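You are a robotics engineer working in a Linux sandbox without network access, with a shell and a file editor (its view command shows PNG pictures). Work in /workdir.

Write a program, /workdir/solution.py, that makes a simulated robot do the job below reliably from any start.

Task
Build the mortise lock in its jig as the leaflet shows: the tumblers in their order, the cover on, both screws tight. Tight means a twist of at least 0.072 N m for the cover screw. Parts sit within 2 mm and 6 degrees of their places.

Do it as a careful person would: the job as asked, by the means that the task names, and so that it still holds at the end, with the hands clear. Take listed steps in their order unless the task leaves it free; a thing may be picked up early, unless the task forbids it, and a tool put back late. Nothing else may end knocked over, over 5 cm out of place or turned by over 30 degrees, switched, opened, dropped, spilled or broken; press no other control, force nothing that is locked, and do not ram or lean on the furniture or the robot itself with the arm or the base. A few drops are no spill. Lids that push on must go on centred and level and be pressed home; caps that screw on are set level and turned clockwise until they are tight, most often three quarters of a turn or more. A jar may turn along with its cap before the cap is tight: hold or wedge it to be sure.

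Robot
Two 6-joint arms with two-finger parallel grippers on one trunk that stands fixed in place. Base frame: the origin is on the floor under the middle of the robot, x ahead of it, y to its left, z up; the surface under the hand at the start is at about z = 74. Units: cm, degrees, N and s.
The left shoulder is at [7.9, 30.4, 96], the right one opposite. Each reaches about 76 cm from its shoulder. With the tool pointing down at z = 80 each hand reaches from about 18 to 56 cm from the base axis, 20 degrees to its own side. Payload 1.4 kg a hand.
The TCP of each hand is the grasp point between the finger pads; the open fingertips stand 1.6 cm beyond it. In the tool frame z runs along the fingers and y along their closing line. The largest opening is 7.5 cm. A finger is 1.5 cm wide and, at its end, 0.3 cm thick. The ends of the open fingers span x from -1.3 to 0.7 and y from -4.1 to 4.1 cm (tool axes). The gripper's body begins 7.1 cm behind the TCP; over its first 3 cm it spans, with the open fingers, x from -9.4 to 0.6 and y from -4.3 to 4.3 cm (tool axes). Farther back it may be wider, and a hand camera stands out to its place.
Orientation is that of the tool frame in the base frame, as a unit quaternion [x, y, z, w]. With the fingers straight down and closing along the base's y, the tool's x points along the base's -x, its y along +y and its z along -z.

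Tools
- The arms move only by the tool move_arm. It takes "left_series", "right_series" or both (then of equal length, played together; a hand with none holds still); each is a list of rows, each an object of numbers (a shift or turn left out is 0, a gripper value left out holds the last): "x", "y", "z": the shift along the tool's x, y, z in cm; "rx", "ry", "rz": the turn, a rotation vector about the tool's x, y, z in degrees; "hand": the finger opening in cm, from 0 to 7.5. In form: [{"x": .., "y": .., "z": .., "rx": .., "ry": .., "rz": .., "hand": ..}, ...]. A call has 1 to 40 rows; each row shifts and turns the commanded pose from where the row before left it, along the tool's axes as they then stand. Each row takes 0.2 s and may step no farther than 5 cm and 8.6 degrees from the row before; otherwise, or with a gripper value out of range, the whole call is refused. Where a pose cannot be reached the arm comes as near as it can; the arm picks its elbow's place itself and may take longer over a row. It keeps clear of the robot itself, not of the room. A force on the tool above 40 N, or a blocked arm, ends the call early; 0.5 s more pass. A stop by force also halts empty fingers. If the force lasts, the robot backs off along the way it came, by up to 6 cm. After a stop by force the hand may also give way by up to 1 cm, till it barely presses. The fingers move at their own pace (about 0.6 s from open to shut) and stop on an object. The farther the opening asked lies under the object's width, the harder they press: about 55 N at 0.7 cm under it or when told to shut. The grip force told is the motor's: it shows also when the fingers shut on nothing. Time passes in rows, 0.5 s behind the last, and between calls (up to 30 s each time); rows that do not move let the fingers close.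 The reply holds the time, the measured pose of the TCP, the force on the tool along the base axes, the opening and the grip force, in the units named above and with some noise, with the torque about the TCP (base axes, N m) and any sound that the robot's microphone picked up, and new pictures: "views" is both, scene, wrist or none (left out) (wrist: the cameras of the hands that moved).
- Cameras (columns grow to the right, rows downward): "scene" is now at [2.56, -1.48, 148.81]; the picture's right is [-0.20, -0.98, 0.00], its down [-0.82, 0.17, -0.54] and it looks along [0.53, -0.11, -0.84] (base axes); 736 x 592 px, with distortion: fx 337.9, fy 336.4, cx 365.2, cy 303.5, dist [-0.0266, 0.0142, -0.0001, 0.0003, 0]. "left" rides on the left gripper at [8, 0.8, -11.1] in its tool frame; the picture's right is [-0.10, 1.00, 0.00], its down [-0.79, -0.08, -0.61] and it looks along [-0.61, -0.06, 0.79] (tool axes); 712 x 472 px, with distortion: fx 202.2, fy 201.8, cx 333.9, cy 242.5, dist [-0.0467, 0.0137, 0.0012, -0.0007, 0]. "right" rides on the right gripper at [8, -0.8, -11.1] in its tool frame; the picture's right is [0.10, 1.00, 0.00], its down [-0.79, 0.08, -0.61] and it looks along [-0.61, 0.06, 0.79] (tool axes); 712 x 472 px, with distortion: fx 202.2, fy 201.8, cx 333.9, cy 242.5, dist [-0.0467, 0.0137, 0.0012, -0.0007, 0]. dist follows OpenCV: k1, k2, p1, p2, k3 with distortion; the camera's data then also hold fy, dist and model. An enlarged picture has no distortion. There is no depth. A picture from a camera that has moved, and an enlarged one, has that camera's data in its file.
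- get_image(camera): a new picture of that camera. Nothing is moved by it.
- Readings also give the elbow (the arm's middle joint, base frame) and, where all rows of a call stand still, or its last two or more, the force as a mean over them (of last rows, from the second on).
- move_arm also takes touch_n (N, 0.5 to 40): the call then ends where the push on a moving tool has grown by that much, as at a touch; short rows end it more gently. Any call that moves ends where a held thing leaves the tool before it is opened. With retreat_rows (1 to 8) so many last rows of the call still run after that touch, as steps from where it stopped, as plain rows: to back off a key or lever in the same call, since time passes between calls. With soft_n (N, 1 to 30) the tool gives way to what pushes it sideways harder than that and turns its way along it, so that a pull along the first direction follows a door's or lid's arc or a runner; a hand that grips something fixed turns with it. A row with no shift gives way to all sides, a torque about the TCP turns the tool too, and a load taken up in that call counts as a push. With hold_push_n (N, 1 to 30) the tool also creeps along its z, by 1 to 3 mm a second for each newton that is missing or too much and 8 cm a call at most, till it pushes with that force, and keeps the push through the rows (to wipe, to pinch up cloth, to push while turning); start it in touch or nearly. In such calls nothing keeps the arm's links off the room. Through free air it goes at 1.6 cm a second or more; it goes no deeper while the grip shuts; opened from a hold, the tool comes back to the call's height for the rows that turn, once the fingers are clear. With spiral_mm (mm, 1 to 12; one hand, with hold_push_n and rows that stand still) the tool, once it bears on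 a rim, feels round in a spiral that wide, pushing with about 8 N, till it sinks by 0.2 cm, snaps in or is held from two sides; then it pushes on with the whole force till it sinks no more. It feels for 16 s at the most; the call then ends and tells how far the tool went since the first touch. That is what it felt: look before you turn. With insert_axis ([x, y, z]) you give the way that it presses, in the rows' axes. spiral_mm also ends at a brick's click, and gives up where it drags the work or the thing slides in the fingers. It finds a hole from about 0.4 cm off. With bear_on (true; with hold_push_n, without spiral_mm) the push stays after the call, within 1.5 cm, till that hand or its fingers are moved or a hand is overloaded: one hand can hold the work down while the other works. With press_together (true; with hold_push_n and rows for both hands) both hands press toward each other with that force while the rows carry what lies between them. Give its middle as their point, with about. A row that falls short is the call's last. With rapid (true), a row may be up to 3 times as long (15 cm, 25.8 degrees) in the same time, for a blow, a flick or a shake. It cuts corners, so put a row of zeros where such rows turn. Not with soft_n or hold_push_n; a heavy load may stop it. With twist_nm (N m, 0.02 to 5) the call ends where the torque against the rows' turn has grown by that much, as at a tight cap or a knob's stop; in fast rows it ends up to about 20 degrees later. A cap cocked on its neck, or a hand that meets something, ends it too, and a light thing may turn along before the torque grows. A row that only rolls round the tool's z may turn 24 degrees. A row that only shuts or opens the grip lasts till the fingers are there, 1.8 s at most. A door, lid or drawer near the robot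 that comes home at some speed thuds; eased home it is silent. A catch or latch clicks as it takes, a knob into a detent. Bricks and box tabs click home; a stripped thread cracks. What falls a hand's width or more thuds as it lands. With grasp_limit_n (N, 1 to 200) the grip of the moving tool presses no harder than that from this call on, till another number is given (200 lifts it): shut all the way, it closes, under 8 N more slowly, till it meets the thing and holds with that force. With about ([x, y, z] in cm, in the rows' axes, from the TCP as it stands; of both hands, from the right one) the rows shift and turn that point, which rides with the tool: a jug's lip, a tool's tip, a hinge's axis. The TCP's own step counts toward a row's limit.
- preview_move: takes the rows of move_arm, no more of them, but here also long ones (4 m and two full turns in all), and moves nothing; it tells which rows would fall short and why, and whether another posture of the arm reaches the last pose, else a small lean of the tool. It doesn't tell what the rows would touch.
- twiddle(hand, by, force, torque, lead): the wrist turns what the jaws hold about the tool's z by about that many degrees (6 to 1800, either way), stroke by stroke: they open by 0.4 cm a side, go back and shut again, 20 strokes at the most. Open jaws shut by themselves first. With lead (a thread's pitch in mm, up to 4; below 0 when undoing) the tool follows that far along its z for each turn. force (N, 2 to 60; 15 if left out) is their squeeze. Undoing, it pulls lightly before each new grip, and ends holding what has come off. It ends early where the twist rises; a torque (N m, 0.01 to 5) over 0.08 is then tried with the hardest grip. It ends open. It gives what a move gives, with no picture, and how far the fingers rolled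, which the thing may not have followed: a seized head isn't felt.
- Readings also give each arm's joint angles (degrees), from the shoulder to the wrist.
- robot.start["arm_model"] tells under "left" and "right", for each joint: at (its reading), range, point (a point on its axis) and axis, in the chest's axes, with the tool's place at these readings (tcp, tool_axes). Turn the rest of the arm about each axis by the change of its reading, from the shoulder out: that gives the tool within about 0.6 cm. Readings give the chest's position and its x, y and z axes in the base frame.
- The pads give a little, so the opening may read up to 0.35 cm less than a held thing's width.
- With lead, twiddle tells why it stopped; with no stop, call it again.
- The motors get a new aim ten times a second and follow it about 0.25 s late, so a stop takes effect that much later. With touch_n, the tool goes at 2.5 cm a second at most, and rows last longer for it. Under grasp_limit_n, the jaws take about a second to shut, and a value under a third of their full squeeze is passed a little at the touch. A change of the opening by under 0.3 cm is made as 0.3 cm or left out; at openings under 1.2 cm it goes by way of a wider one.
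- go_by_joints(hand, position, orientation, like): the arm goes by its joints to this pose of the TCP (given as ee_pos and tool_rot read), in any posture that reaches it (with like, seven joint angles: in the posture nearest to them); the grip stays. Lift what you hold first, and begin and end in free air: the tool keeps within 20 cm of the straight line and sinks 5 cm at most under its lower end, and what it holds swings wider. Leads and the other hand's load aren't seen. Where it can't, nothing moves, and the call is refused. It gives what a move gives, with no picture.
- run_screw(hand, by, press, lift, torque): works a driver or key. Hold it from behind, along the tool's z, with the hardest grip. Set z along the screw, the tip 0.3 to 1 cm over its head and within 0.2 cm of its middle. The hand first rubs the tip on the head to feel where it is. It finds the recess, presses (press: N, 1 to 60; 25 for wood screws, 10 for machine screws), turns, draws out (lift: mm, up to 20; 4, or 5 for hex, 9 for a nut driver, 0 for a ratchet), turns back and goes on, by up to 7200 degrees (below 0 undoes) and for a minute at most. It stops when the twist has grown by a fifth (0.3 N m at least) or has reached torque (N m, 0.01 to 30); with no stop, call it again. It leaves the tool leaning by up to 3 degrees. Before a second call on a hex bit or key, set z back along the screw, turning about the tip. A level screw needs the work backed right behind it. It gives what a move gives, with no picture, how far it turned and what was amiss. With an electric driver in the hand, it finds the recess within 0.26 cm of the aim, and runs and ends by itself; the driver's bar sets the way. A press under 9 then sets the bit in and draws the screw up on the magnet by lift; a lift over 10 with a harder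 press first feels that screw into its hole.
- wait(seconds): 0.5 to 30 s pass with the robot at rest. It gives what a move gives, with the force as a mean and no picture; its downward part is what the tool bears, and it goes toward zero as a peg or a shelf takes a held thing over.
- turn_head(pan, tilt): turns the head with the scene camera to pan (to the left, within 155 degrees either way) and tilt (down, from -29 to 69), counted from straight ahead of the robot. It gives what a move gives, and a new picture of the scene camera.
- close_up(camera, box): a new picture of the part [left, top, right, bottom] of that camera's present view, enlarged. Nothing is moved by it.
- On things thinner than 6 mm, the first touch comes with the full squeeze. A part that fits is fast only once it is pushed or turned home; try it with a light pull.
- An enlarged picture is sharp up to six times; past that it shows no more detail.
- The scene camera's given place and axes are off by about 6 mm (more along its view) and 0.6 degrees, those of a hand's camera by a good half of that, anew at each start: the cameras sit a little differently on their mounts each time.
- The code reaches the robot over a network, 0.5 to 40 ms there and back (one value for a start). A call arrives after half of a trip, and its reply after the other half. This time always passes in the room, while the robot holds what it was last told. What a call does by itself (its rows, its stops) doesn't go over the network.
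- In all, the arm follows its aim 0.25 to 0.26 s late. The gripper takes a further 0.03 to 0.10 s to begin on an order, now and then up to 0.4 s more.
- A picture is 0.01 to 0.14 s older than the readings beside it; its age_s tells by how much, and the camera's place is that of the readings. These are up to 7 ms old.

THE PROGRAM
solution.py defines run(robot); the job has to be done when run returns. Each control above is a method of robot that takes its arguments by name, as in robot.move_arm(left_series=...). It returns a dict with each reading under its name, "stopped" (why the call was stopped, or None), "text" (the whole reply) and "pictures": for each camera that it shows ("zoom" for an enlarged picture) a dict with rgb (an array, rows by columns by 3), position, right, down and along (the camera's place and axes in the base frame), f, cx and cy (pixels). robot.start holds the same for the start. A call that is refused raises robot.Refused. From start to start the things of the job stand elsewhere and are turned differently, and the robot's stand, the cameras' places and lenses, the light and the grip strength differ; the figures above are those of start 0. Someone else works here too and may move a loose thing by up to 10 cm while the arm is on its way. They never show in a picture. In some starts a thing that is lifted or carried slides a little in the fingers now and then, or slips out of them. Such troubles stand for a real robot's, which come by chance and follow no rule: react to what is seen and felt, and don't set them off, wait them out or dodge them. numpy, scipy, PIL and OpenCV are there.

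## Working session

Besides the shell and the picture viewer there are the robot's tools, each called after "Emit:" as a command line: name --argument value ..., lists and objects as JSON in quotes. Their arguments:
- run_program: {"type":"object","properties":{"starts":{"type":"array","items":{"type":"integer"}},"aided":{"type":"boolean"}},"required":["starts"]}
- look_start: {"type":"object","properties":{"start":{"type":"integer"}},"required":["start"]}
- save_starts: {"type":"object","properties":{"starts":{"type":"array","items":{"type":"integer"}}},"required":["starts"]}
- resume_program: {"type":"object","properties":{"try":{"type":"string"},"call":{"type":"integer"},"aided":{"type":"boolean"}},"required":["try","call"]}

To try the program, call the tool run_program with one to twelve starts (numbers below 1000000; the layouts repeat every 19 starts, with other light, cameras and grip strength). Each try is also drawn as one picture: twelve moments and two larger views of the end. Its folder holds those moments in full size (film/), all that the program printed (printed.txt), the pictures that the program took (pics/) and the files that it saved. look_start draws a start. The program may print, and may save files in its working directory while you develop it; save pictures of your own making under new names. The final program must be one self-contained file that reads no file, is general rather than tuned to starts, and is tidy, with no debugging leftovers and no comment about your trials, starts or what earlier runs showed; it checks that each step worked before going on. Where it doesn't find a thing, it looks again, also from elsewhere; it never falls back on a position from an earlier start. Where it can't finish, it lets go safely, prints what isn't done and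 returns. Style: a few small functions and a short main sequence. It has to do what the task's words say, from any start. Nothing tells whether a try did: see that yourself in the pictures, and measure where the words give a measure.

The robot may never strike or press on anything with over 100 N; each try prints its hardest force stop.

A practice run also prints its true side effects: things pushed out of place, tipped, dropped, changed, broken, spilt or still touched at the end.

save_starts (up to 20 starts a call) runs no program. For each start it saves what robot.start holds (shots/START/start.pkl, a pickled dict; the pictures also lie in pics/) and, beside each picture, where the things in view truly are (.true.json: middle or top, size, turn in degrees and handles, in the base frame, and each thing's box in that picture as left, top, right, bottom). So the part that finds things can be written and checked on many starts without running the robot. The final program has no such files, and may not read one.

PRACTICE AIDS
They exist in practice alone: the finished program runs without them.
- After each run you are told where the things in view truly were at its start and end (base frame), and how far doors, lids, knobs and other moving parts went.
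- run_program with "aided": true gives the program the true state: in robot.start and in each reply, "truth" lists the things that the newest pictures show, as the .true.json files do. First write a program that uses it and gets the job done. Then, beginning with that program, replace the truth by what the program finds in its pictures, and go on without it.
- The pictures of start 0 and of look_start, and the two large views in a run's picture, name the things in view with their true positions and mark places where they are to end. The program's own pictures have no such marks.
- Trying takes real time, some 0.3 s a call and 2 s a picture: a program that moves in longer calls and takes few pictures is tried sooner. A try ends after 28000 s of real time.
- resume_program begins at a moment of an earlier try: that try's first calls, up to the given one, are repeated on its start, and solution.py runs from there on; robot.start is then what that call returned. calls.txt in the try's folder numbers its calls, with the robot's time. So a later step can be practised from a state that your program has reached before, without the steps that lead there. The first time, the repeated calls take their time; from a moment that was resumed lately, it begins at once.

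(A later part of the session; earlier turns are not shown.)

```bash
cd /workdir/dev; cat v_geom.py v_case.py v_parts.py
```

```text
from functools import cached_property
from itertools import product

import cv2
import numpy as np
from numpy.linalg import inv
from scipy.optimize import least_squares
from scipy.spatial import ConvexHull
from scipy.spatial.transform import Rotation


# ---------------------------------------------------------------- poses (4 x 4 matrices, cm and degrees)

def shift(x=0.0, y=0.0, z=0.0):
    T = np.eye(4)
    T[:3, 3] = x, y, z
    return T


def turn(x=0.0, y=0.0, z=0.0):
    T = np.eye(4)
    T[:3, :3] = cv2.Rodrigues(np.radians([x, y, z]).astype(float))[0]
    return T


def apply(T, points):
    return np.asarray(points, float) @ T[:3, :3].T + T[:3, 3]


def carry(T, balls):
    """Balls (x, y, z, radius) under each of a stack of poses."""
    points = balls[..., :3] @ T[..., :3, :3].swapaxes(-1, -2) + T[..., None, :3, 3]
    return np.concatenate([points, np.broadcast_to(balls[..., 3:4], (*points.shape[:-1], 1))], -1)


def rotvec(T):
    return Rotation.from_matrix(T[..., :3, :3]).as_rotvec(degrees=True)


def standing_on(base):
    """A turn that makes this direction point down."""
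    return turn(y=np.degrees(np.arccos(-base[2].clip(-1, 1)))) @ turn(z=-np.degrees(np.arctan2(base[1], base[0])))


def as_pose(six):
    return shift(*six[:3]) @ turn(*six[3:])


def as_six(T):
    return np.concatenate([T[..., :3, 3], rotvec(T)], -1)


def yaw_of(T):
    return np.degrees(np.arctan2(T[1, 0] - T[0, 1], T[0, 0] + T[1, 1]))


def wrap(angle):
    return (angle + 180) % 360 - 180


def norm(v):
    return float(np.linalg.norm(v))


# ---------------------------------------------------------------- shapes made of convex pieces

def box(x0, x1, y0, y1, z0, z1):
    return np.array([(x, y, z) for x in (x0, x1) for y in (y0, y1) for z in (z0, z1)], float)


def lathe(x, y, *rings, sides=24):
    """Upright round body through rings given as (radius, z)."""
    a = np.arange(sides) * 2 * np.pi / sides
    return np.vstack([np.c_[x + r * np.cos(a), y + r * np.sin(a), np.full(sides, z)] for r, z in rings])


def disc(x, y, r, z0, z1, sides=24):
    return lathe(x, y, (r, z0), (r, z1), sides=sides)


def rod(*rings, sides=16):
    """Round body along x through rings given as (radius, x)."""
    return lathe(0, 0, *rings, sides=sides)[:, [2, 0, 1]]


def plate(outline, z0, z1):
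    return np.array([(x, y, z) for x, y in outline for z in (z0, z1)], float)


def hull(points):
    """Face planes of a convex piece, and its edges with the normals to either side."""
    h = ConvexHull(points)
    ends, normals = [], []
    for i, (corners, others) in enumerate(zip(h.simplices, h.neighbors)):
        for k, j in enumerate(others):
            if i < j and h.equations[i, :3] @ h.equations[j, :3] < 0.9999:
                ends.append(np.delete(corners, k))
                normals.append((h.equations[i, :3], h.equations[j, :3]))
    return np.unique(h.equations.round(6), axis=0), np.array(ends), np.array(normals)


def ray_span(planes, points, eye):
    """The stretch of each sight line, from the point (0) to the eye (1), that lies inside a convex piece."""
    height = points @ planes[:, :3].T + planes[:, 3]
    slope = planes[:, :3] @ eye + planes[:, 3] - height
    t = -height / np.where(np.abs(slope) < 1e-9, 1e-9, slope)
    return np.where(slope < 0, t, 0).max(1).clip(0), np.where(slope >= 0, t, 1).min(1).clip(None, 1)


class Shape:
    """A rigid thing. Each piece is a cloud of corner points, or a tuple of such a cloud and the holes in it.

    colours names each piece's colour; the last name also goes for the remaining pieces.
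    """

    def __init__(self, *pieces, colours='grey'):
        self.colours = (colours.split() + colours.split()[-1:] * len(pieces))[:len(pieces)]
        self.pieces, self.clouds = [], []
        corners, ends, normals, hollow = [], [], [], []
        for piece in pieces:
            clouds = piece if isinstance(piece, tuple) else (piece,)
            self.clouds.append(clouds)
            self.pieces.append([])
            for k, cloud in enumerate(clouds):
                planes, e, n = hull(cloud)
                self.pieces[-1].append(planes)
                ends.append(e + sum(map(len, corners)))
                normals.append(n)
                hollow += [k > 0] * len(e)
                corners.append(cloud)
        self.corners, self.ends, self.normals = np.vstack(corners), np.vstack(ends), np.vstack(normals)
        self.hollow = np.array(hollow)
        self.crease = (self.normals[:, 0] * self.normals[:, 1]).sum(1) < 0.85
        self.points = np.insert(self.corners, 3, 0, 1)  # the corners as balls without size
        self.middle = (self.corners.min(0) + self.corners.max(0)) / 2
        self.radius = np.linalg.norm(self.corners - self.middle, axis=1).max()

    @cached_property
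    def bases(self):
        """The directions that may point down when the shape has come to rest: its -z, then those after a tumble."""
        solids, faces = [clouds[0] for clouds in self.clouds], hull(self.corners)[0]
        centre = np.average([cloud.mean(0) for cloud in solids], 0, [ConvexHull(cloud).volume for cloud in solids])
        heights = -(faces[:, :3] @ centre + faces[:, 3])
        stable = ((centre + heights[:, None] * faces[:, :3]) @ faces[:, :3].T + faces[:, 3]).max(1) < 0.002
        bases = [(0, 0, -1)]
        for k in np.argsort(heights):
            if stable[k] and heights[k] < 2.6 * heights.min() and (np.array(bases) @ faces[k, :3]).max() < 0.8:
                bases.append(faces[k, :3])
        return np.array(bases, float)

    def hides(self, points, eye, slack=0.03):
        """Which points (in the shape's frame) the shape hides from the eye; the eye's own housing does not count."""
        hidden = np.zeros(len(points), bool)
        sight = eye - points
        reach = np.linalg.norm(sight, axis=1)
        sight /= reach[:, None]
        for (body, *holes), (cloud, *_) in zip(self.pieces, self.clouds):
            middle = cloud.mean(0)
            near = np.linalg.norm(np.cross(middle - points, sight), axis=1) < np.linalg.norm(cloud - middle, axis=1).max()
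            i = np.flatnonzero(near & ~hidden)
            if len(i):
                a, b = ray_span(body, points[i], eye)
                inside = (b - a).clip(0) * (b < 1)
                for hole in holes:
                    c, d = ray_span(hole, points[i], eye)
                    inside -= (np.minimum(b, d) - np.maximum(a, c)).clip(0)
                hidden[i] = (inside * reach[i] > 0.001) & (b * reach[i] > slack)
        return hidden

    def gaps(self, points, reach):
        """At least how far points (in the shape's frame) are from the shape, up to reach; negative inside it."""
        gap = np.full(len(points), float(reach))
        near = np.flatnonzero(np.linalg.norm(points - self.middle, axis=1) < self.radius + reach)
        for (planes, *_), (cloud, *_) in zip(self.pieces, self.clouds):
            i = near[((points[near] > cloud.min(0) - reach) & (points[near] < cloud.max(0) + reach)).all(1)]
            gap[i] = np.minimum(gap[i], (points[i] @ planes[:, :3].T + planes[:, 3]).max(1))
        return gap

    def samples(self, eye, spacing):
        """Places on the edges that face the eye: corner numbers and the fraction between them."""
        a, b = self.corners[self.ends[:, 0]], self.corners[self.ends[:, 1]]
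        facing = np.einsum('ekj,ej->ek', self.normals, eye - a) > 0
        shown = np.where(self.hollow, self.crease, (facing[:, 0] != facing[:, 1]) | self.crease & facing[:, 0])
        total = np.r_[0, np.cumsum(np.linalg.norm(b - a, axis=1) * shown)]
        along = np.arange(spacing / 2, total[-1], spacing)
        e = np.searchsorted(total, along) - 1
        return self.ends[e], ((along - total[e]) / (total[e + 1] - total[e]))[:, None]

    def edges(self, eye, spacing):
        """Visible edge points and their directions."""
        ends, t = self.samples(eye, spacing)
        a, b = self.corners[ends[:, 0]], self.corners[ends[:, 1]]
        points = a + t * (b - a)
        seen = ~self.hides(points, eye)
        return points[seen], ((b - a) / np.linalg.norm(b - a, axis=1)[:, None])[seen]


def clearance(items, balls, reach=3.0):
    """For each set of balls (x, y, z, radius), its least gap to the placed shapes, up to reach."""
    flat = balls.reshape(-1, 4)
    gap = np.full(len(flat), reach)
    for (shape, T), chosen in product(items, (flat[:, 3] < 0.5, flat[:, 3] >= 0.5)):
        radii = flat[chosen, 3]
        gap[chosen] = np.minimum(gap[chosen], shape.gaps(apply(inv(T), flat[chosen, :3]), reach + radii.max(initial=0)) - radii)
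    return gap.reshape(balls.shape[:-1]).min(-1)


# ---------------------------------------------------------------- pictures and edge fitting

# log(red / green) and log(blue / green) of the colours on the bench
HUES = dict(mat=(-0.49, -0.25), blue=(-0.4, 0.47), grey=(0, 0), green=(-1.0, -0.62), red=(0.9, -0.1), gold=(0.15, -0.6))


class View:
    """An undistorted picture with its camera's pose."""

    def __init__(self, picture, pose=None):
        self.rgb = np.ascontiguousarray(picture['rgb'])
        self.f, self.centre = picture['f'], np.array([picture['cx'], picture['cy']])
        self.size = np.array(self.rgb.shape[1::-1])
        self.pose = camera_pose(picture) if pose is None else pose

    @cached_property
    def smooth(self):
        return cv2.GaussianBlur(np.sqrt(self.rgb.astype(np.float32) + 12) * 16, (0, 0), 0.9)

    @cached_property
    def colours(self):
        """A mask for each colour's name. Glare passes for gold too, and grey takes in all from black to white."""
        rgb = cv2.GaussianBlur(self.rgb, (0, 0), 0.8)
        log, light = np.log(rgb + np.float32(8)), rgb.max(2)
        u, v = log[..., 0] - log[..., 1], log[..., 2] - log[..., 1]
        nearest = np.argmin([(u - a) ** 2 + (v - b) ** 2 for a, b in HUES.values()], 0)
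        masks = {name: nearest == k for k, name in enumerate(HUES)}
        grey = masks['grey'] | (light < 28) & (nearest < 2)
        return dict(masks, grey=grey, black=grey & (light < 85), dark=grey & (light < 150), steel=grey & (light > 70),
                    white=grey & (light > 130), gold=masks['gold'] | grey & (light > 200) & (v < -0.12), ground=nearest < 2)

    def pixels(self, points):
        v = apply(inv(self.pose), points)
        return v[..., :2] / np.maximum(v[..., 2:], 0.1) * self.f + self.centre

    def sight(self, pixels):
        flat = (np.asarray(pixels, float) - self.centre) / self.f
        return np.concatenate([flat, np.ones_like(flat[..., :1])], -1) @ self.pose[:3, :3].T

    def on_level(self, pixels, z):
        ray = self.sight(pixels)
        return self.pose[:3, 3] + ray * (z - self.pose[2, 3]) / ray[..., 2:]

    def holds(self, pixels, margin=3):
        return ((pixels > margin) & (pixels < self.size - 1 - margin)).all(-1)

    def scale(self, point):
        """Pixels per cm at a point."""
        return self.f / max(apply(inv(self.pose), point)[2], 1.0)

    def steps(self, pixels, normals, reach):
        """Strength of the colour step at each whole offset along the normals."""
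        offsets = np.arange(-reach - 1, reach + 2)
        line = pixels[:, None] + offsets[None, :, None] * normals[:, None]
        across = normals[:, None, ::-1] * [1, -1]
        profile = sum(cv2.remap(self.smooth, (line + k * across).astype(np.float32), None, cv2.INTER_LINEAR,
                                borderMode=cv2.BORDER_REPLICATE) for k in (-2, 0, 2)) / 3
        return np.linalg.norm(profile[:, 2:] - profile[:, :-2], axis=2) / 2


def camera_pose(picture):
    T = shift(*picture['position'])
    T[:3, :3] = Rotation.from_matrix(np.c_[picture['right'], picture['down'], picture['along']]).as_matrix()
    return T


def image_normals(view, points, directions):
    pixels = view.pixels(points)
    tangent = view.pixels(points + 0.01 * directions) - pixels
    return pixels, tangent[:, ::-1] * [1, -1] / (np.linalg.norm(tangent, axis=1)[:, None] + 1e-9)


def edge_candidates(view, pixels, normals, reach, keep=5):
    """Offsets and strengths of the clearest picture edges across each model edge point."""
    step = view.steps(pixels, normals, reach)
    left, mid, right = step[:, :-2], step[:, 1:-1], step[:, 2:]
    offset = np.arange(1 - reach, reach) + (0.5 * (right - left) / np.maximum(2 * mid - left - right, 1e-6)).clip(-1, 1)
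    strength = ((mid >= left) & (mid > right)) * mid ** 2 / (mid ** 2 + 25) * mid ** 0.25 / 2
    best = np.argsort(-strength, axis=1)[:, :keep]
    return np.take_along_axis(offset, best, 1), np.take_along_axis(strength, best, 1)


def visible_edges(view, items, blockers=(), spacing=5):
    """Edge points and directions (base frame) of placed shapes that the view shows past the blockers."""
    eye, points, directions = view.pose[:3, 3], [], []
    for shape, T in items:
        P, D = shape.edges(apply(inv(T), eye), spacing / view.scale(apply(T, shape.middle)))
        P, D = apply(T, P), D @ T[:3, :3].T
        seen = view.holds(view.pixels(P))
        for other, U in [*items, *blockers]:
            if other is not shape or U is not T:
                seen[seen] = ~other.hides(apply(inv(U), P[seen]), apply(inv(U), eye))
        points.append(P[seen])
        directions.append(D[seen])
    return np.vstack(points), np.vstack(directions)


def moved(M, items):
    return [(shape, M @ T) for shape, T in items]


def edge_field(view, shrink):
    """Direction of the picture's edges, as doubled angles weighted by a saturating strength."""
    small = cv2.resize(view.smooth, None, fx=1 / shrink, fy=1 / shrink, interpolation=cv2.INTER_AREA)
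    gx, gy = cv2.Sobel(small, -1, 1, 0) / 8, cv2.Sobel(small, -1, 0, 1) / 8
    xx, yy, xy = (gx * gx).sum(2), (gy * gy).sum(2), (gx * gy).sum(2)
    return cv2.GaussianBlur(np.dstack([xx - yy, 2 * xy]) / (xx + yy + 30)[..., None], (0, 0), 0.8)


def slide_match(field, shrink, pixels, normals, reach):
    """The best shift (pixels) of edge points over an edge field, and how well they then agree."""
    spots = np.round((pixels + 0.5) / shrink - 0.5).astype(int)
    low, r = spots.min(0), int(reach / shrink) + 1
    width, height = spots.max(0) - low + 1
    stamp = np.zeros((height, width, 2), np.float32)
    np.add.at(stamp, (spots[:, 1] - low[1], spots[:, 0] - low[0]),
              np.c_[normals[:, 0] ** 2 - normals[:, 1] ** 2, 2 * normals[:, 0] * normals[:, 1]])
    area = cv2.warpAffine(field, np.array([[1.0, 0, r - low[0]], [0, 1, r - low[1]]]), (width + 2 * r, height + 2 * r),
                          flags=cv2.INTER_NEAREST)
    _, best, _, at = cv2.minMaxLoc(cv2.matchTemplate(area, stamp, cv2.TM_CCORR))
    return (np.array(at) - r) * shrink, best / len(pixels)


def search(view, items, reach, blockers=(), rolls=(0,), zooms=(1,)):
    """A rigid shift (base frame) that lays placed shapes onto the picture, within reach cm across the view."""
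    P, D = visible_edges(view, items, blockers, 4)
    if len(P) < 12:
        return np.eye(4)
    middle, eye = P.mean(0), view.pose[:3, 3]
    scale, sight = view.scale(middle), (middle - eye) / norm(middle - eye)
    shrink = int(np.clip(round(scale / 22), 2, 4))
    field, best = edge_field(view, shrink), (-1, None)
    for roll in rolls:
        for zoom in zooms:
            M = shift(*(eye + (middle - eye) / zoom)) @ turn(*(sight * roll)) @ shift(*-middle)
            offset, score = slide_match(field, shrink, *image_normals(view, apply(M, P), D @ M[:3, :3].T), reach * scale)
            best = max(best, (score, shift(*view.pose[:3, :2] @ offset / scale / zoom) @ M), key=lambda b: b[0])
    return best[1]


def fit(views, items, frame, slack, spread=4.0, blockers=(), expected=None):
    """Move placed shapes as one until their edges lie on the pictures' edges, starting about spread pixels off.

    slack is how far (three shifts, three turns, along the axes of frame) they may be from where they are
    expected. Returns the move (base frame) and how well their edges are found (0 to 1).
    """
    M, stiffness = np.eye(4), np.diag(1 / np.square(slack))
    expected = frame if expected is None else expected
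    for wide, narrow in (spread, spread / 2), (spread / 2, 1.2), (1.5, 1.0):
        F, J, offset, strength = M @ frame, [], [], []
        for view in views:
            P, D = visible_edges(view, moved(M, items), blockers)
            if len(P):
                pixels, normals = image_normals(view, P, D)
                G = np.stack([((view.pixels(P + axis * 1e-3) - pixels) * normals).sum(1) * 1e3 for axis in F[:3, :3].T], 1)
                J.append(np.c_[G, np.radians(np.cross(apply(inv(F), P), G))])
                o, s = edge_candidates(view, pixels, normals, int(2.5 * wide + 3))
                offset.append(o)
                strength.append(s)
        if sum(map(len, J)) < 12:
            return M, 0.0
        J, offset, strength, x = np.vstack(J), np.vstack(offset), np.vstack(strength), np.zeros(6)
        pull = stiffness @ as_six(inv(expected) @ F)
        for sigma in np.geomspace(wide, narrow, 14):
            like = strength * np.exp(-0.5 * ((offset - (J @ x)[:, None]) / sigma) ** 2)
            total = like.sum(1)
            w = total / (total + 0.35) / (1 + sigma) ** 2
            A = J.T @ (J * w[:, None]) + stiffness
            x = np.linalg.solve(A, J.T @ (w * (like * offset).sum(1) / (total + 1e-9)) - pull)
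        M = F @ as_pose(x) @ inv(frame)
    return M, float(np.mean(total / (total + 0.1)))


def locate(views, items, frame, slack, blockers, reach, turns=(np.eye(4),), spread=5, **scope):
    """Like fit, but tried also from the best matches within reach cm, for each of some turns about the frame's origin."""
    turns = [shift(*frame[:3, 3]) @ rotation @ shift(*-frame[:3, 3]) for rotation in turns]
    starts = [search(views[0], moved(M, items), reach, blockers, **scope) @ M for M in turns]
    if norm((starts[0] @ frame - frame)[:3, 3]) * views[0].scale(frame[:3, 3]) > spread:
        starts.insert(0, np.eye(4))
    if len(views) > 1:
        sight = (frame - views[0].pose)[:3, 3]
        starts += [shift(*sight * depth / norm(sight)) @ starts[-1] for depth in (-reach, reach)]
    fits = [fit(views, moved(M, items), M @ frame, slack, spread, blockers, frame) for M in starts]
    k = np.argmax([quality + 0.02 * (k == 0) for k, (_, quality) in enumerate(fits)])
    return fits[k][0] @ starts[k], fits[k][1]


# ---------------------------------------------------------------- the lock
# The lock's frame lies in the middle of the case's floor: x to the back wall, y to the latch end, z up.

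def rounded(x0, x1, y0, y1, r):
    middles = (x1 - r, y1 - r), (x0 + r, y1 - r), (x0 + r, y0 + r), (x1 - r, y0 + r)
    return [(x + r * np.cos(a), y + r * np.sin(a))
            for k, (x, y) in enumerate(middles) for a in np.linspace(k, k + 1, 4) * np.pi / 2]


def pocket(x, y, a, b, wall):
    return box(x - a - wall, x + a + wall, y - b - wall, y + b + wall, 0, 0.4), box(x - a, x + a, y - b, y + b, 0, 0.4)


def pin(x, y, r, height):
    return lathe(x, y, (r, 0), (r, height - 0.7 * r), (0.62 * r, height), sides=16)


SCREW_HOLES = (-3.8, 7.9), (3.8, -7.9)
CASE = Shape(
    box(-5.2, 4.9, -8.8, 8.8, -0.25, 0), box(4.65, 4.9, -8.8, 8.8, 0, 1.6),
    box(-4.9, 4.9, 8.55, 8.8, 0, 1.6), box(-4.9, 4.9, -8.8, -8.55, 0, 1.6),
    *[box(-4.9, -4.65, a, b, 0, 1.6) for a, b in ((-8.8, -6.35), (-2.85, 4.55), (7.05, 8.8))],
    *[box(-5.2, -4.9, a, b, -0.25, 1.83) for a, b in ((-11.8, -6.35), (-2.85, 4.55), (7.05, 11.8))],
    pocket(-2.7, 2.2, 1.45, 0.95, 0.2), pocket(-1.2, -7.4, 1.05, 0.55, 0.17),
    (disc(1, 1.6, 1.2, 0, 0.25), disc(1, 1.6, 0.86, 0, 0.25)),
    *[box(0.2, 1.15, y - 0.3, y + 0.3, 0, 0.7) for y in (5.1, 6.5)],
    *[box(2.2, 4.2, y - 0.15, y + 0.15, 0, 0.35) for y in (5.0, 6.6)],
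    *[(disc(x, y, 0.55, 0, 1.62), disc(x, y, 0.23, 0.5, 1.62)) for x, y in SCREW_HOLES],
    pin(3.7, 7.8, 0.3, 2.25), pin(2.2, -4.6, 0.3, 2.25), pin(3.4, -1.2, 0.3, 1.6), pin(-2.4, -1, 0.3, 1.6),
    *[pin(x, y, 0.145, 0.75) for x, y in ((-2.95, -2.2), (-1.85, -2.2), (2.85, 0.8), (3.95, 0.8))])
JIG = Shape(
    plate(rounded(-6.2, 6.2, -13.2, 13.2, 0.5), -1.05, -0.27),
    *[disc(x, y, 0.38, -0.27, -0.07, 8) for x in (-2.5, 5) for y in (-11.8, 11.8)], box(4.97, 5.77, -9.67, 9.67, -0.27, 0.5),
    *[box(-4, 5.77, s * 8.88, s * 9.67, -0.27, 0.5) for s in (-1, 1)],
    *[box(-6.02, -5.27, s * 8, s * 11.6, -0.27, 0.53) for s in (-1, 1)], colours='grey ' * 5 + 'blue')

TABLE, BOARD, FLOOR = 74.0, 74.5, 75.05  # heights of the mat, the blue boards and the case's floor


def sticker(x0, x1, y0, y1, z):
    return box(x0, x1, y0, y1, z, z + 0.002)


def tumbler(neck, colour):
    outline = [(x, s * y) for x, y in ((-4.4, 0.6), (-4, 1.1), (-2, 1.1), (0, 0.8), (0.4, 0.69), (0.69, 0.4), (0.8, 0))
               for s in (-1, 1)]
    z = 0.278, 0.28
    return Shape((plate(outline, *z), disc(0, 0, 0.335, *z, 16), box(-3.73, -2.98, -0.365, 0.365, *z),
                  box(-2.98, -2.5, neck - 0.15, neck + 0.15, *z), box(-2.5, -1.8, -0.6, 0.6, *z)), colours=colour)


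SWITCH = Shape(box(-1, 1, -0.5, 0.5, 0, 1.3), box(-0.8, -0.4, -0.2, 0.2, 1.3, 1.43), colours='green red')
MOTOR = Shape(plate(rounded(-0.2, 1.4, -0.9, 0.9, 0.15), 0, 1.3), plate(rounded(-1.4, -0.2, -0.89, 0.89, 0.22), 0, 1.16),
              disc(0.8, 0, 0.3, 1.3, 1.42, 12), sticker(-1.15, -0.45, -0.6, 0.6, 1.16), colours='steel black gold white')
LATCH = Shape(np.array([(x, y, z) for y in (-1.2, 1.2) for x, z in ((0, 0), (0, 1.45), (-2.18, 1.45), (-3.3, 0.2), (-3.3, 0))]),
              box(0, 4.41, -0.345, 0.345, 0, 0.64), box(4.41, 4.8, -1, 1, 0, 1.35), colours='gold grey')
SPRING = Shape(rod((0.6, -1.4), (0.6, 1.4)) + [0, 0, 0.6], colours='dark')
FOLLOWER = Shape(disc(0, 0, 1.135, 0.6, 1.85), disc(0, 0, 0.8, 0, 0.6),
                 (lathe(0, 0, (0.8, 1.85), (0.8, 2.11), (0.715, 2.2)), box(-0.5, 0.5, -0.5, 0.5, 2.19, 2.2)),
                 plate([(-0.48, 1), (0.48, 1), (0.215, 3.58), (-0.215, 3.58)], 1.13, 1.65), colours='gold')
CAM = Shape((disc(0, 0, 0.8, 0, 1.43), disc(0, 0, 0.335, 0, 1.43, 12)), box(-0.33, 0.33, -1.8, -0.7, 0, 0.61), colours='red')
ROCKER = Shape((disc(0, 0, 0.745, 0, 1.43), disc(0, 0, 0.335, 0, 1.43, 12)),
               plate([(-0.33, 0.65), (0.33, 0.65), (0.3, 2.71), (0, 3), (-0.3, 2.71)], 0, 0.5), colours='dark')
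DEADBOLT = Shape(box(-3.4, 0, -1.7, 1.7, 0, 1.47), box(1.61, 2.11, -0.25, 0.25, 0.27, 1.45),
                 (box(0, 6.4, -1.5, 1.5, 0.268, 0.27), box(4.86, 5.88, -0.33, 0.33, 0.268, 0.27)))
COVER = Shape((plate(rounded(-4.88, 4.9, -8.8, 8.8, 0.33), 0.198, 0.2),
               *[disc(x, y, r, 0.198, 0.2, 12) for (x, y), r in zip([*SCREW_HOLES, (3.7, 7.8), (2.2, -4.6)], (0.3, 0.3, 0.34, 0.34))]),
              (disc(1, 1.6, 1.34, 0.2, 1.39), disc(1, 1.6, 0.835, 0.2, 1.39)), sticker(-3.42, -1.01, -6.02, -1, 0.2),
              colours='grey grey white')
# A screw that lies on the bench looks thinner than it is, for its flanks mirror the ground.
SCREW, SCREW_GLINT = (Shape(lathe(0, 0, (shank - 0.06, 0), (shank, 0.1), (shank, 1.4), sides=12), disc(0, 0, head, 1.4, 1.76, 12))
                      for shank, head in ((0.235, 0.44), (0.2, 0.37)))
RECESS = 0, 0, 1.76  # the mouth of a screw's recess
RACK_BLOCK = Shape(box(-3.5, 3.5, -13.7, 5.3, -7, 0), colours='gold')
LOCK = Shape(*JIG.clouds[:1], *CASE.clouds, *JIG.clouds[1:], colours=' '.join(JIG.colours[:1] + CASE.colours + JIG.colours[1:]))
STAND, TABLETOP = Shape(box(-20, 16, -41.5, 41.5, 86.5, 90.5)), Shape(box(0, 120, -120, 120, -70, 0))
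OUT_OF_REACH = Shape(box(73, 120, -120, 120, 0, 0.1))

# The driver's frame lies in its top, the rack's in the mouth of the driver's hole.
TIP = shift(z=-22.25)
BIT = Shape(disc(0, 0, 0.335, -19.85, -13.4, 12), lathe(0, 0, (0.295, -19.85), (0.295, -21.55), (0.07, -22.25), sides=12))
DRIVER = Shape(np.vstack([plate(rounded(-2.1, 2.1, -2.1, 2.1, 0.6), -10.3, -0.45), plate(rounded(-1.7, 1.7, -1.7, 1.7, 0.25), -10.75, 0)]),
               lathe(0, 0, (1.43, -10.75), (1.43, -12.6), (0.65, -13.4)), *BIT.clouds,
               box(-3.05, 2.05, -0.38, 0.38, -12.18, -11.34), *[box(-1.3, 1.3, y, y + 0.002, -9.38, -2.97) for y in (-2.102, 2.1)],
               colours='red black grey grey red black')
RACK = Shape((box(-3.5, 3.5, -13.7, 5.3, -7, 0), disc(0, 0, 0.52, -6, 0, 12)),
             lathe(0, -8.2, (1, 2.3), (1.6, 10), (1.16, 12.5), sides=12), colours='gold')
LEAFLET, LEAFLET_FOOT = (Shape(apply(turn(y=31), box(0, 0.3, -21, 21, 0, height)) + [0, 0, 0.2]) for height in (30, 5))

# The gripper, in the tool frame. A finger is given by cuts (z, x0, x1, y0, y1); its y counts from its pad.
FINGER_CUTS = np.array([(-5, -9.4, 0.45, 0.3, 2.4), (-3, -6, 0.44, 0.11, 1.54), (-1.14, -3.3, 0.44, 0.05, 0.76), (1.6, -0.72, 0.4, 0.01, 0.28)])
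FINGERS = [Shape(*[np.vstack([box(*cut[1:], cut[0], cut[0])[::2] for cut in FINGER_CUTS[k:k + 2]]) * [1, s, 1] for k in range(3)])
           for s in (1, -1)]
PALM = Shape(box(-9.6, 0.5, -4.5, 4.5, -8.2, -5), disc(-4.4, 0, 3.2, -27, -8.2, 8))
CAMERA = Shape(np.vstack([box(7, 9.8, -2, 2, -13.1, -10.3), box(-2, -1, -1, 1, -13, -11)]))
PINCH = shift(-0.15, 0, 1.3)

# For keeping clear of things the gripper is a set of balls (x, y, z, radius, share of the opening).
BALLS = np.array([
    *[(x, s * y, z, 0.13, s / 2) for z, count in [*product((1.47, -1.14, -2, -3, -4, -5), [5]), *product(np.arange(1.3, -1, -0.17), [2])]
      for x0, x1, y0, y1 in [[np.interp(z, FINGER_CUTS[:, 0], column) for column in FINGER_CUTS.T[1:]]]
      for x, y, s in product(np.linspace(x0 + 0.15, x1 - 0.12, count), (y0 + 0.13, y1 - 0.13), (1, -1))],
    *[(x, y, -6.6, 1.9, 0) for x, y in product((-8.3, -5.8, -3.3, -0.8), (-3.3, 0, 3.3))],
    *[(-4.4, 0, z, 3.6, 0) for z in (-10, -14, -18, -22, -25)], (4, 0, -12, 1.2, 0), (8.4, -0.8, -11.7, 1.7, 0), (8.4, 0.8, -11.7, 1.7, 0)])
```

```bash
cd /workdir/dev; cat v_chain.py v_arm.py v_scene.py
```

```text
# ---------------------------------------------------------------- kinematics

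DOWN = turn(y=180)


def tool_pose(point, yaw, tilt):
    """The tool with a level closing line, its camera behind it as it heads along yaw, its tip tilted forward."""
    return shift(*point) @ turn(z=yaw) @ turn(y=-tilt) @ DOWN


class Chain:
    """An arm's six joints. Every method takes stacks of joint angles or poses as well."""

    def __init__(self, model, chest):
        limits, points, axes = (np.delete(np.array(model[key], float), 2, 0) for key in ('range', 'point', 'axis'))
        self.sense = np.where([1, 0, 0, 0, 1, 1], np.sign(axes[0, 2]), 1)
        self.at = self.angles(model['at'])
        self.low, self.high = np.r_[-110, limits[1:, 0] + [5, 28, 5, 5, 5]], np.r_[110, limits[1:, 1] - 5]
        self.points, self.axes = points + chest, axes * (self.sense / np.linalg.norm(axes, axis=1))[:, None]
        self.tool = shift(*(np.array(model['tcp']) + chest))
        self.tool[:3, :3] = Rotation.from_matrix(np.array(model['tool_axes']).T).as_matrix()
        self.twists = np.zeros((6, 4, 4))
        self.twists[:, :3, :3] = np.cross(np.eye(3), self.axes[:, None])
        self.twists[:, :3, 3] = np.cross(self.points, self.axes)

    def angles(self, reading):
        """Joint readings, counted the same way round on both arms."""
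        middle = np.array([0, 0, 0, 0, 90, 0])
        return middle + self.sense * (np.delete(reading, 2) - middle)

    def links(self, q):
        a = np.radians(q - self.at)[..., None, None]
        M = np.eye(4) + np.sin(a) * self.twists + (1 - np.cos(a)) * (self.twists @ self.twists)
        for i in range(1, 6):
            M[..., i, :, :] = M[..., i - 1, :, :] @ M[..., i, :, :]
        return M

    def pose(self, q):
        return self.links(q)[..., 5, :, :] @ self.tool

    def joints(self, q):
        """The tool's pose, and each joint's axis and a point on it."""
        M = self.links(q)
        axes, points = ((M[..., :3, :3] @ v[..., None])[..., 0] for v in (self.axes, self.points))
        return M[..., 5, :, :] @ self.tool, axes, points + M[..., :3, 3]

    def torques(self, q):
        """Roughly what the arm's own weight puts on each joint, in N m."""
        T, axes, p = self.joints(q)
        hand = (T @ [-3.5, 0, -11, 1])[..., None, :3]
        middles = np.concatenate([p[..., :1, :], (p[..., 1:4, :] + p[..., 2:5, :]) / 2, p[..., 5:, :], hand], -2)
        masses = np.triu(np.tile([0, 1.4, 1.0, 0.45, 0.4, 0.75], (6, 1)))
        levers = masses @ middles - masses.sum(1)[:, None] * p
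        return (axes * np.cross(levers, [0, 0, -0.0981])).sum(-1)

    def solve(self, T, q=None, spare=0):
        """Joint angles (near q, if given) that give the pose, using up spare degrees of their margins; else NaN."""
        if q is None:
            away = (T @ [-4.4, 0, -16.6, 1])[..., :2] - self.points[0, :2]
            heading = np.degrees(np.arctan2(away[..., 1], away[..., 0]))
            roll = wrap(heading - np.degrees(np.arctan2(-T[..., 0, 1], T[..., 1, 1])))
            q = np.stack(np.broadcast_arrays(heading, 35.0, 95.0, 40.0, 90.0, roll), -1)
        weight = np.array([1, 1, 1, 0.35, 0.35, 0.35])
        for _ in range(24):
            U, axes, points = self.joints(q)
            miss = np.concatenate([(T - U)[..., :3, 3], rotvec(T @ inv(U))], -1) * weight
            if np.abs(miss).max() < 0.001:
                break
            J = np.concatenate([np.radians(np.cross(axes, U[..., None, :3, 3] - points)), axes], -1) * weight
            step = np.linalg.solve(J @ J.swapaxes(-1, -2) + 1e-4 * np.eye(6), J @ miss[..., None])[..., 0]
            q = np.clip(q + step / np.maximum(1, np.abs(step).max(-1, keepdims=True) / 25), self.low - spare, self.high + spare)
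        return np.where(np.abs(miss).max(-1, keepdims=True) < 0.01, q, np.nan)


# ---------------------------------------------------------------- the arms

PLAY = np.array([0.25, 0.9, 0.2, 0.15, 0.2, 0.15])  # how far friction makes each joint trail its command
TAKE_UP = np.array([1, 10, 3, 1, 1, 1])  # how much of that builds up for each degree that it turns
GIVE = np.array([0.4, 1.0, 0.5, 3.5, 4, 4])  # how many degrees each joint yields to 1 N m
RUN_UP = np.array([0.7, -2, -1, 1.3, 1.3, 1.3])
TUCKED = np.array([0, 0, 95, 80, 90, 0])
BERTH = 4.5  # the gap that the arms keep between them, to begin with
# What an arm's readings miss: joint offsets, give per N m, the gripper's seat, the shoulder's place.
USUAL_ERRORS = np.r_[np.zeros(6), 0, 0.08, 0.03, 0.45, 0.2, 0, np.zeros(9)]
ERROR_SPREAD = np.r_[np.full(6, 2.0), 0.01, 0.04, 0.05, 0.3, 0.3, 0.01, np.full(3, 0.1), np.full(3, 0.3), 2, 2, 0.2]


class Arm:
    """One arm with its camera. Poses are true ones, as far as the arm's errors are known."""

    def __init__(self, robot, side):
        self.robot, self.side, self.lens = robot, side, robot.start['pictures'][side]
        self.chain = Chain(robot.start['arm_model'][side], np.array(robot.start['chest position']))
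        self.read(robot.start)
        self.command, self.errors, self.fixes = self.q, USUAL_ERRORS, []
        self.eye = self.mount = inv(self.chain.pose(self.q)) @ camera_pose(self.lens)
        self.parked = TUCKED + np.eye(6)[0] * np.sign(self.chain.points[0, 1]) * 80
        _, shoulder, elbow, wrist, motor, _ = self.chain.points
        lines = np.linspace(shoulder, elbow, 6), np.linspace(elbow, wrist, 6), np.array([motor, motor - 3 * self.chain.axes[4]])
        self.limbs = [np.insert(line, 3, radius, 1) for line, radius in zip(lines, (4.5, 4.5, 3.7))]
        self.shells = [Shape(np.vstack([box(-r, r, -r, r, -r, r) * 0.88 + p for *p, r in limb[[0, -1]]])) for limb in self.limbs]
        self.load = []  # the shape in the fingers, with its pose in the tool frame
        self.other, self.berth = None, BERTH

    def read(self, reply):
        T = shift(*reply[self.side + '_ee_pos'])
        T[:3, :3] = Rotation.from_quat(reply[self.side + '_tool_rot']).as_matrix()
        self.take_pose(T, self.chain.angles(reply[self.side + '_joint angles']))
        self.width = reply[self.side + '_gripper_width']

    def take_pose(self, T, coarse):
        """Note the joint angles for a reading of the tool's pose, which is finer than theirs."""
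        fine = self.chain.solve(T, coarse, 8)
        self.q = fine if np.isfinite(fine).all() else coarse

    def drive(self, rows, **options):
        """Play rows. Both arms take in the readings, for an arm at rest creeps too."""
        self.reply = self.robot.move_arm(**{self.side + '_series': rows}, **options)
        self.read(self.reply)
        self.other.read(self.reply)

    @property
    def tip(self):
        """The point that is steered with care: the pinch of the fingers, or the bit of a held driver."""
        return next((held @ TIP for shape, held in self.load if shape is DRIVER), PINCH)

    def bend(self, q, errors):
        return errors[:6] + errors[6:12] * self.chain.torques(q)

    def links(self, q=None, errors=None):
        q, errors = self.q if q is None else q, self.errors if errors is None else errors
        return shift(*errors[18:]) @ self.chain.links(q + self.bend(q, errors))

    def tool_at(self, links, errors=None):
        return links[..., 5, :, :] @ self.chain.tool @ as_pose((self.errors if errors is None else errors)[12:18])

    def tool(self, q=None, errors=None):
        return self.tool_at(self.links(q, errors), errors)

    def joints_for(self, T, near=None, spare=0):
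        q = self.chain.solve(shift(*-self.errors[18:]) @ T @ inv(as_pose(self.errors[12:18])), near, spare)
        return q - self.bend(q - self.bend(q, self.errors), self.errors)

    def learn(self, seen):
        """Take in that the tool is now seen at this pose, and explain all such sightings by the arm's errors."""
        self.fixes.append((self.q, inv(seen)))
        q, undo = map(np.array, zip(*self.fixes))

        def misfit(x):
            miss = as_six(undo @ self.tool(q, USUAL_ERRORS + x * ERROR_SPREAD)) / np.repeat([0.08, 0.2], 3)
            return np.r_[(miss / (1 + miss ** 2 / 9) ** 0.25).ravel(), x]
        self.errors = USUAL_ERRORS + least_squares(misfit, (self.errors - USUAL_ERRORS) / ERROR_SPREAD, ftol=1e-4).x * ERROR_SPREAD

    def nudge(self, seen):
        """Take in where the fingertips are seen, for the moves near here."""
        self.errors = self.errors + np.r_[np.zeros(18), ((seen - self.tool()) @ PINCH)[:3, 3]]

    def hand(self, T=None):
        """The gripper's shapes, placed."""
        T = self.tool() if T is None else T
        return [(FINGERS[0], T @ shift(y=self.width / 2)), (FINGERS[1], T @ shift(y=-self.width / 2)), (PALM, T)]

    def body(self, q=None):
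        """All of the arm's shapes and its load, placed."""
        links = self.links(q)
        T = self.tool_at(links)
        return [*self.hand(T), (CAMERA, T), *zip(self.shells, links[1:]), *[(shape, T @ held) for shape, held in self.load]]

    def balls(self, q, width=None, loaded=True):
        """The gripper, the limbs and the load as balls, for each of a stack of joint angles."""
        links = self.links(q)
        T, limbs = self.tool_at(links), [carry(links[..., k, :, :], limb) for k, limb in enumerate(self.limbs, 1)]
        load = [carry(T @ held, shape.points) for shape, held in self.load * loaded]
        return np.concatenate([carry(T, gripper_balls(self.width if width is None else width)), *limbs, *load], -2)

    def follow(self, path, hand=None, touching=False, **options):
        """Lead the joints through path, a row for each entry, commanding them ahead by their play."""
        lead, last, rows = np.clip(self.command - self.q, -PLAY, PLAY), self.q, []
        for q in path:
            lead, last = np.clip(lead + TAKE_UP * (q - last), -PLAY, PLAY), q
            rows += self.rows(self.command, q + lead)
            self.command = q + lead
        if hand is not None:
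            rows[0]['hand'] = float(hand)
        for i in range(0, len(rows), 40):
            self.drive(rows[i:i + 40], **options)
            crowded = 'meet the other arm' in self.reply['text']
            if crowded or self.reply['stopped']:
                say('  BLOCKED',self.reply['text'][:700]) # DEBUG
                self.command, self.berth = self.q, self.berth + 1.5 * crowded
                raise Setback('the way of the %s arm is blocked' % self.side)
        if not touching:
            self.command = self.q + lead

    def rows(self, a, b):
        step = as_six(inv(self.chain.pose(a)) @ self.chain.pose(b))
        if norm(step[:3]) > 4.8 or norm(step[3:]) > 8.3 or np.abs(b - a).max() > 10:
            return self.rows(a, (a + b) / 2) + self.rows((a + b) / 2, b)
        return [dict(zip(('x', 'y', 'z', 'rx', 'ry', 'rz'), map(float, step)))]

    def glide(self, *stops, pace=3.5, **options):
        """Go through joint angles in turn, easing out of the start and into the end; pace is in cm a row."""
        stops = np.array([self.q, *stops])
        fine = np.vstack([np.linspace(a, b, 12, endpoint=False) for a, b in zip(stops, stops[1:])] + [stops[-1]])
        T = self.chain.pose(fine)
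        steps = as_six(inv(T[:-1]) @ T[1:])
        way = np.r_[0, np.cumsum(np.maximum(np.linalg.norm(steps[:, :3], axis=1), np.linalg.norm(steps[:, 3:], axis=1) / 1.8))]
        t = np.linspace(0, 1, int(1.25 * way[-1] / pace) + 3)[1:]
        t = way[-1] * (t + t * t * (3 - 2 * t)) / 2
        self.follow(np.stack([np.interp(t, way, joint) for joint in fine.T], 1), **options)

    def reach(self, T):
        q = self.joints_for(T, self.q, 4.5)
        if not np.isfinite(q).all():
            raise Setback('the %s arm cannot reach there' % self.side)
        return q

    def move(self, T, pace=1.0, **options):
        """A short, nearly straight move of the tool."""
        self.glide(self.reach(T), pace=pace, **options)

    def lift(self, height, **options):
        """Straight up or, where the joints don't allow that, up by the shoulder alone."""
        q = self.joints_for(shift(z=height) @ self.tool(), self.q, 4.5)
        self.glide(q if np.isfinite(q).all() else self.q + np.eye(6)[1] * height / self.levers()[1, 2], pace=1.0, **options)

    def levers(self):
        """How the tip moves for a degree of each joint."""
        T, axes, points = self.chain.joints(self.q)
        return np.radians(np.cross(axes, (T @ self.tip)[:3, 3] - points))

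    def settle(self, T, sideways, upright, above=0.0, tries=6):
        """Come to rest with the tip this near to a pose, or above it on the arc along which the shoulder lowers it there.

        The joints stick, so each try begins with a run-up that leaves their friction the same.
        """
        for _ in range(tries):
            miss, arc = ((T - self.tool()) @ self.tip)[:3, 3], self.levers()[1]
            aside = miss[:2] - (above > 0) * arc[:2] * miss[2] / arc[2]
            if norm(aside) < sideways and abs(miss[2] + above) < upright and norm(rotvec(inv(T) @ self.tool())) < 1.2:
                break
            self.follow(self.reach(shift(*arc * above / arc[2]) @ T) + np.outer([1, 1, 0.7, 0.4, 0.15, 0], RUN_UP))

    def press(self, *stages, sink=0.0, hold=0):
        """Sink by the shoulder alone, then aim at each pose in turn while pushing with the force that goes with it."""
        levers = self.levers()
        stops = [self.q - np.eye(6)[1] * sink / levers[1, 2]]
        stops += [self.reach(T) + GIVE * np.degrees(levers @ force) / 100 for T, force in stages]
        ramps = [np.linspace(a, b, 5)[1:] for a, b in zip(stops, stops[1:])]
        self.follow(np.vstack([stops[0], stops[0], *ramps, *stops[-1:] * hold]), touching=True)

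    def grip(self, width, force=200):
        self.drive([{'hand': float(width)}], grasp_limit_n=force)

    def look(self, point, radius):
        """An enlarged picture of what lies within radius of a point."""
        frame = frame_around(self.lens, apply(inv(self.tool() @ self.eye), point), radius)
        picture = self.robot.close_up(camera=self.side, box=frame)['pictures']['zoom']
        self.take_pose(camera_pose(picture) @ inv(self.mount), self.q)
        return View(picture, self.tool() @ self.eye)


class Setback(Exception):
    """A step did not come off."""


def gripper_balls(width):
    return BALLS[:, :4] + np.multiply.outer(width, np.outer(BALLS[:, 4], [0, 1, 0, 0]))


def frame_around(lens, point, radius):
    """The part of a camera's picture that shows the surroundings of a point given in its own frame."""
    flat, size = point[:2] / max(point[2], 1), np.array(lens['rgb'].shape[1::-1])
    flat = flat * np.polyval([lens['dist'][1], lens['dist'][0], 1], min(flat @ flat, 3))
    half = size / 2 / np.clip(size[1] / 2 * point[2] / radius / lens['f'], 1.1, 6)
    middle = np.clip(flat * lens['f'] + [lens['cx'], lens['cy']], half, size - half)
    return [int(v) for v in np.r_[middle - half, middle + half]]


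# ---------------------------------------------------------------- finding things

BENCH = 14, 102, -80, 66  # the stretch of x and y that the head searches
FLAT = 1, 1, 0.3, 3, 3, 10  # how loosely a thing that lies on the bench is fitted
SURE, LIKELY = 1.4, 1.0  # scores of a find


def overhead(views, x0, x1, y0, y1, scale=14):
    """Views from one spot, redrawn as one picture that looks straight down on a stretch of the table."""
    eye = views[0].pose[:3, 3]
    size = int((y1 - y0) * scale), int((x1 - x0) * scale)
    rgb, f, centre = np.zeros((*size[::-1], 3), np.uint8), scale * (eye[2] - TABLE), scale * np.array([y1 - eye[1], x1 - eye[0]])
    pose = shift(*eye) @ turn(z=90) @ DOWN
    for view in views:
        H = lens_matrix(view.f, view.centre) @ (inv(view.pose) @ pose)[:3, :3] @ inv(lens_matrix(f, centre))
        layer = cv2.warpPerspective(cv2.cvtColor(view.rgb, cv2.COLOR_RGB2RGBA), H, size, flags=cv2.INTER_LINEAR | cv2.WARP_INVERSE_MAP)
        inside, layer = layer[..., 3] == 255, layer[..., :3]
        shared = inside & rgb.any(2)
        rgb[inside] = (layer[inside] * (rgb[shared].sum() + 1.0) / (layer[shared].sum() + 1.0)).clip(0, 255)
    return View(dict(rgb=rgb, f=f, cx=centre[0], cy=centre[1]), pose)


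def lens_matrix(f, centre):
    return np.array([[f, 0, centre[0]], [0, f, centre[1]], [0, 0, 1]])


def survey(robot):
    """The whole bench as the head sees it, put together from enlarged pictures."""
    lens = robot.turn_head(pan=-7, tilt=60)['pictures']['scene']
    size = np.array(lens['rgb'].shape[1::-1])
    tile = (size / 3.85).astype(int)
    columns = np.linspace(0, size[0] - tile[0], 4)
    rows = (lens['cy'] - 0.38 * lens['f'] + (tile[1] - 8) * np.arange(-1, 2)).clip(0)
    corners = [*product(columns[1:3], rows[:1]), *[(x, y) for y in rows[1:] for x in columns[[1, 2, 0, 3]]]]
    pictures = [robot.close_up(camera='scene', box=[int(v) for v in np.r_[c, c + tile]])['pictures']['zoom'] for c in corners]
    return overhead([View(p) for p in pictures], *BENCH)


def paint(view, shape, T, origin=(0, 0), size=None):
    """A patch of the view in which each piece of a placed shape bears its number from 1, its holes 255."""
    labels = np.zeros(tuple(view.size if size is None else size)[::-1], np.uint8)
    for k, clouds in sorted(enumerate(shape.clouds), key=lambda piece: (piece[1][0] @ T[2, :3]).max()):
        for hole, cloud in enumerate(clouds):
            outline = cv2.convexHull(np.round((view.pixels(apply(T, cloud)) - origin) * 8).clip(-1e6, 1e6).astype(np.int32))
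            cv2.fillConvexPoly(labels, outline, 255 if hole else k + 1, shift=3)
    return labels


def stencil(view, shape, T, shrink):
    """Where each of a placed shape's colours should show, and the ground around it, as weights over a patch."""
    pixels, rim = view.pixels(apply(T, shape.corners)), int(0.3 * view.scale(T[:3, 3])) + 1
    origin = (pixels.min(0).clip(-view.size) - rim) // shrink * shrink
    size = ((pixels.max(0).clip(0, 2 * view.size) + rim - origin) // shrink + 1).clip(1).astype(int)
    labels = paint(view, shape, T, origin, size * shrink)
    areas = {name: np.isin(labels, [k + 1 for k, c in enumerate(shape.colours) if c == name]) for name in set(shape.colours)}
    total = sum(np.sqrt(area.sum()) for area in areas.values())
    weights = {name: area / (np.sqrt(area.sum()) * total + 1e-6) for name, area in areas.items()}
    ring = (cv2.dilate(labels, np.ones((2 * rim + 1,) * 2)) > 0) & (labels == 0)
    weights['ground'] = 0.7 * ring / (ring.sum() + 1)
    return origin // shrink, {name: shrunk(w, shrink) * shrink ** 2 for name, w in weights.items()}


def shrunk(image, shrink):
    return cv2.resize(image.astype(np.float32), None, fx=1 / shrink, fy=1 / shrink, interpolation=cv2.INTER_AREA)


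def colour_match(view, masks, shape, T, reach=0.0, shrink=1):
    """The best level shift, within reach cm, of a placed shape over the (shrunk) masks of a view, and its score."""
    origin, weights = stencil(view, shape, T, shrink)
    r, total = int(reach * view.scale(T[:3, 3]) / shrink), -0.7
    for name, w in weights.items():
        patch = cv2.warpAffine(masks[name], np.c_[np.eye(2), r - origin], np.add(w.shape[::-1], 2 * r), flags=cv2.INTER_NEAREST)
        total = total + cv2.matchTemplate(patch, w, cv2.TM_CCORR)
    _, score, _, at = cv2.minMaxLoc(total)
    middle = apply(T, shape.middle)
    return score, shift(*view.on_level(view.pixels(middle) + (np.array(at) - r) * shrink, middle[2]) - middle) @ T


def turned(attitude=np.eye(4), most=180):
    return [turn(z=yaw) @ attitude for yaw in range(-most, most, 12)]


def lying(shape, attitude, x, y, level):
    """The pose of a shape that rests on a level in that attitude, with its middle at x, y."""
    points = apply(attitude, np.vstack([shape.corners, shape.middle]))
    return shift(x - points[-1, 0], y - points[-1, 1], level - points[:-1, 2].min()) @ attitude


def scan(top, masks, shape, attitudes, level, count=6):
    """The likeliest poses of a shape in an overhead view, by its colours alone."""
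    shrink = int(np.clip(shape.radius / 1.2, 2, 7))
    masks = {name: shrunk(masks[name], shrink) for name in {*shape.colours, 'ground'}}
    clues = cv2.blur(masks[shape.colours[0]], (4, 4)) > 0.6
    spots = top.on_level(np.argwhere(clues)[:, ::-1] * shrink, level + shape.middle[2])[:, :2]
    cell = (top.pose[2, 3] - TABLE) / 3
    cells, found = np.round(spots / cell), []
    for key in np.unique(cells, axis=0):
        low, high = (f(spots[(cells == key).all(1)], 0) for f in (np.min, np.max))
        reach = (high - low).max() / 2 + shape.radius * 0.7
        found += [colour_match(top, masks, shape, lying(shape, attitude, *(low + high) / 2, level), reach, shrink)
                  for attitude in attitudes]
    best = []
    for _, T in sorted(found, key=lambda f: -f[0]):
        if len(best) < count and not any(alike(shape, T, U, 1.5, 30) for U in best):
            best.append(T)
    return [max((colour_match(top, masks, shape, around(shape, T, turn(z=a)), 0.2 + shape.radius / 5, shrink) for a in range(-6, 7, 3)),
                key=lambda f: f[0]) for T in best]


def around(shape, T, rotation):
    """A placed shape's pose after a turn about its middle."""
    middle = apply(T, shape.middle)
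    return shift(*middle) @ rotation @ shift(*-middle) @ T


def alike(shape, T, U, distance, angle):
    return norm(apply(T, shape.middle) - apply(U, shape.middle)) < distance and norm(rotvec(inv(T) @ U)) < angle


def on_table(top):
    """The colour masks of an overhead view, without what lies beyond the mat."""
    mat = cv2.morphologyEx(top.colours['mat'].astype(np.uint8), cv2.MORPH_OPEN, np.ones((9, 9)))
    outline = cv2.convexHull(max(cv2.findContours(mat, cv2.RETR_EXTERNAL, cv2.CHAIN_APPROX_SIMPLE)[0], key=cv2.contourArea))
    inside = cv2.erode(cv2.fillConvexPoly(np.zeros_like(mat), outline, 1), np.ones((9, 9))) > 0
    return {name: mask & inside for name, mask in top.colours.items()}


def without(top, masks, items, rim=2, fade=True):
    """The masks with placed shapes counted as ground, and unless they are to show through, less their colours."""
    covered = np.any([paint(top, shape, T) for shape, T in items] + [masks['ground'] & False], 0)
    covered = cv2.dilate(covered.astype(np.uint8), np.ones((2 * rim + 1,) * 2)) > 0
    return {name: mask | covered if name == 'ground' else mask & ~(covered & fade) for name, mask in masks.items()}


def detect(top, masks, shape, attitudes, level, slack):
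    """Poses of a shape in an overhead view, best first, each with a score up to 2 from its colours and edges."""
    found = []
    for score, T in scan(top, masks, shape, attitudes, level):
        if score > 0.1:
            M, quality = fit([top], [(shape, T)], shift(*apply(T, shape.middle)), slack, 2 + shape.radius / 2)
            found.append((score + quality, M @ T))
    return sorted(found, key=lambda f: -f[0])


def sightings(top, masks, part, level, all_ways):
    """Like detect, for a part that stands upright or lies in any way; where it was sought in vain, it comes later."""
    found = [f for base in part.bases[:None if all_ways else 1]
             for f in detect(top, masks, part.looks, turned(standing_on(base)), level, FLAT)]
    return sorted(found, key=lambda f: 0.3 * sum(alike(part.shape, f[1], T, 1.5, 181) for T in part.decoys) - f[0])


def white_rests(top, masks):
    """The white rails, rings and blocks that parts are stored on, as placed shapes."""
    white = cv2.morphologyEx(masks['white'].astype(np.uint8), cv2.MORPH_OPEN, np.ones((3, 3)))
    outlines = [cv2.boxPoints(cv2.minAreaRect(c)) for c in cv2.findContours(white, cv2.RETR_EXTERNAL, cv2.CHAIN_APPROX_SIMPLE)[0]
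                if cv2.contourArea(c) > 60]
    return [(Shape(plate(top.on_level(o, BOARD + 0.7)[:, :2], BOARD, BOARD + 1.1)), np.eye(4)) for o in outlines]
```

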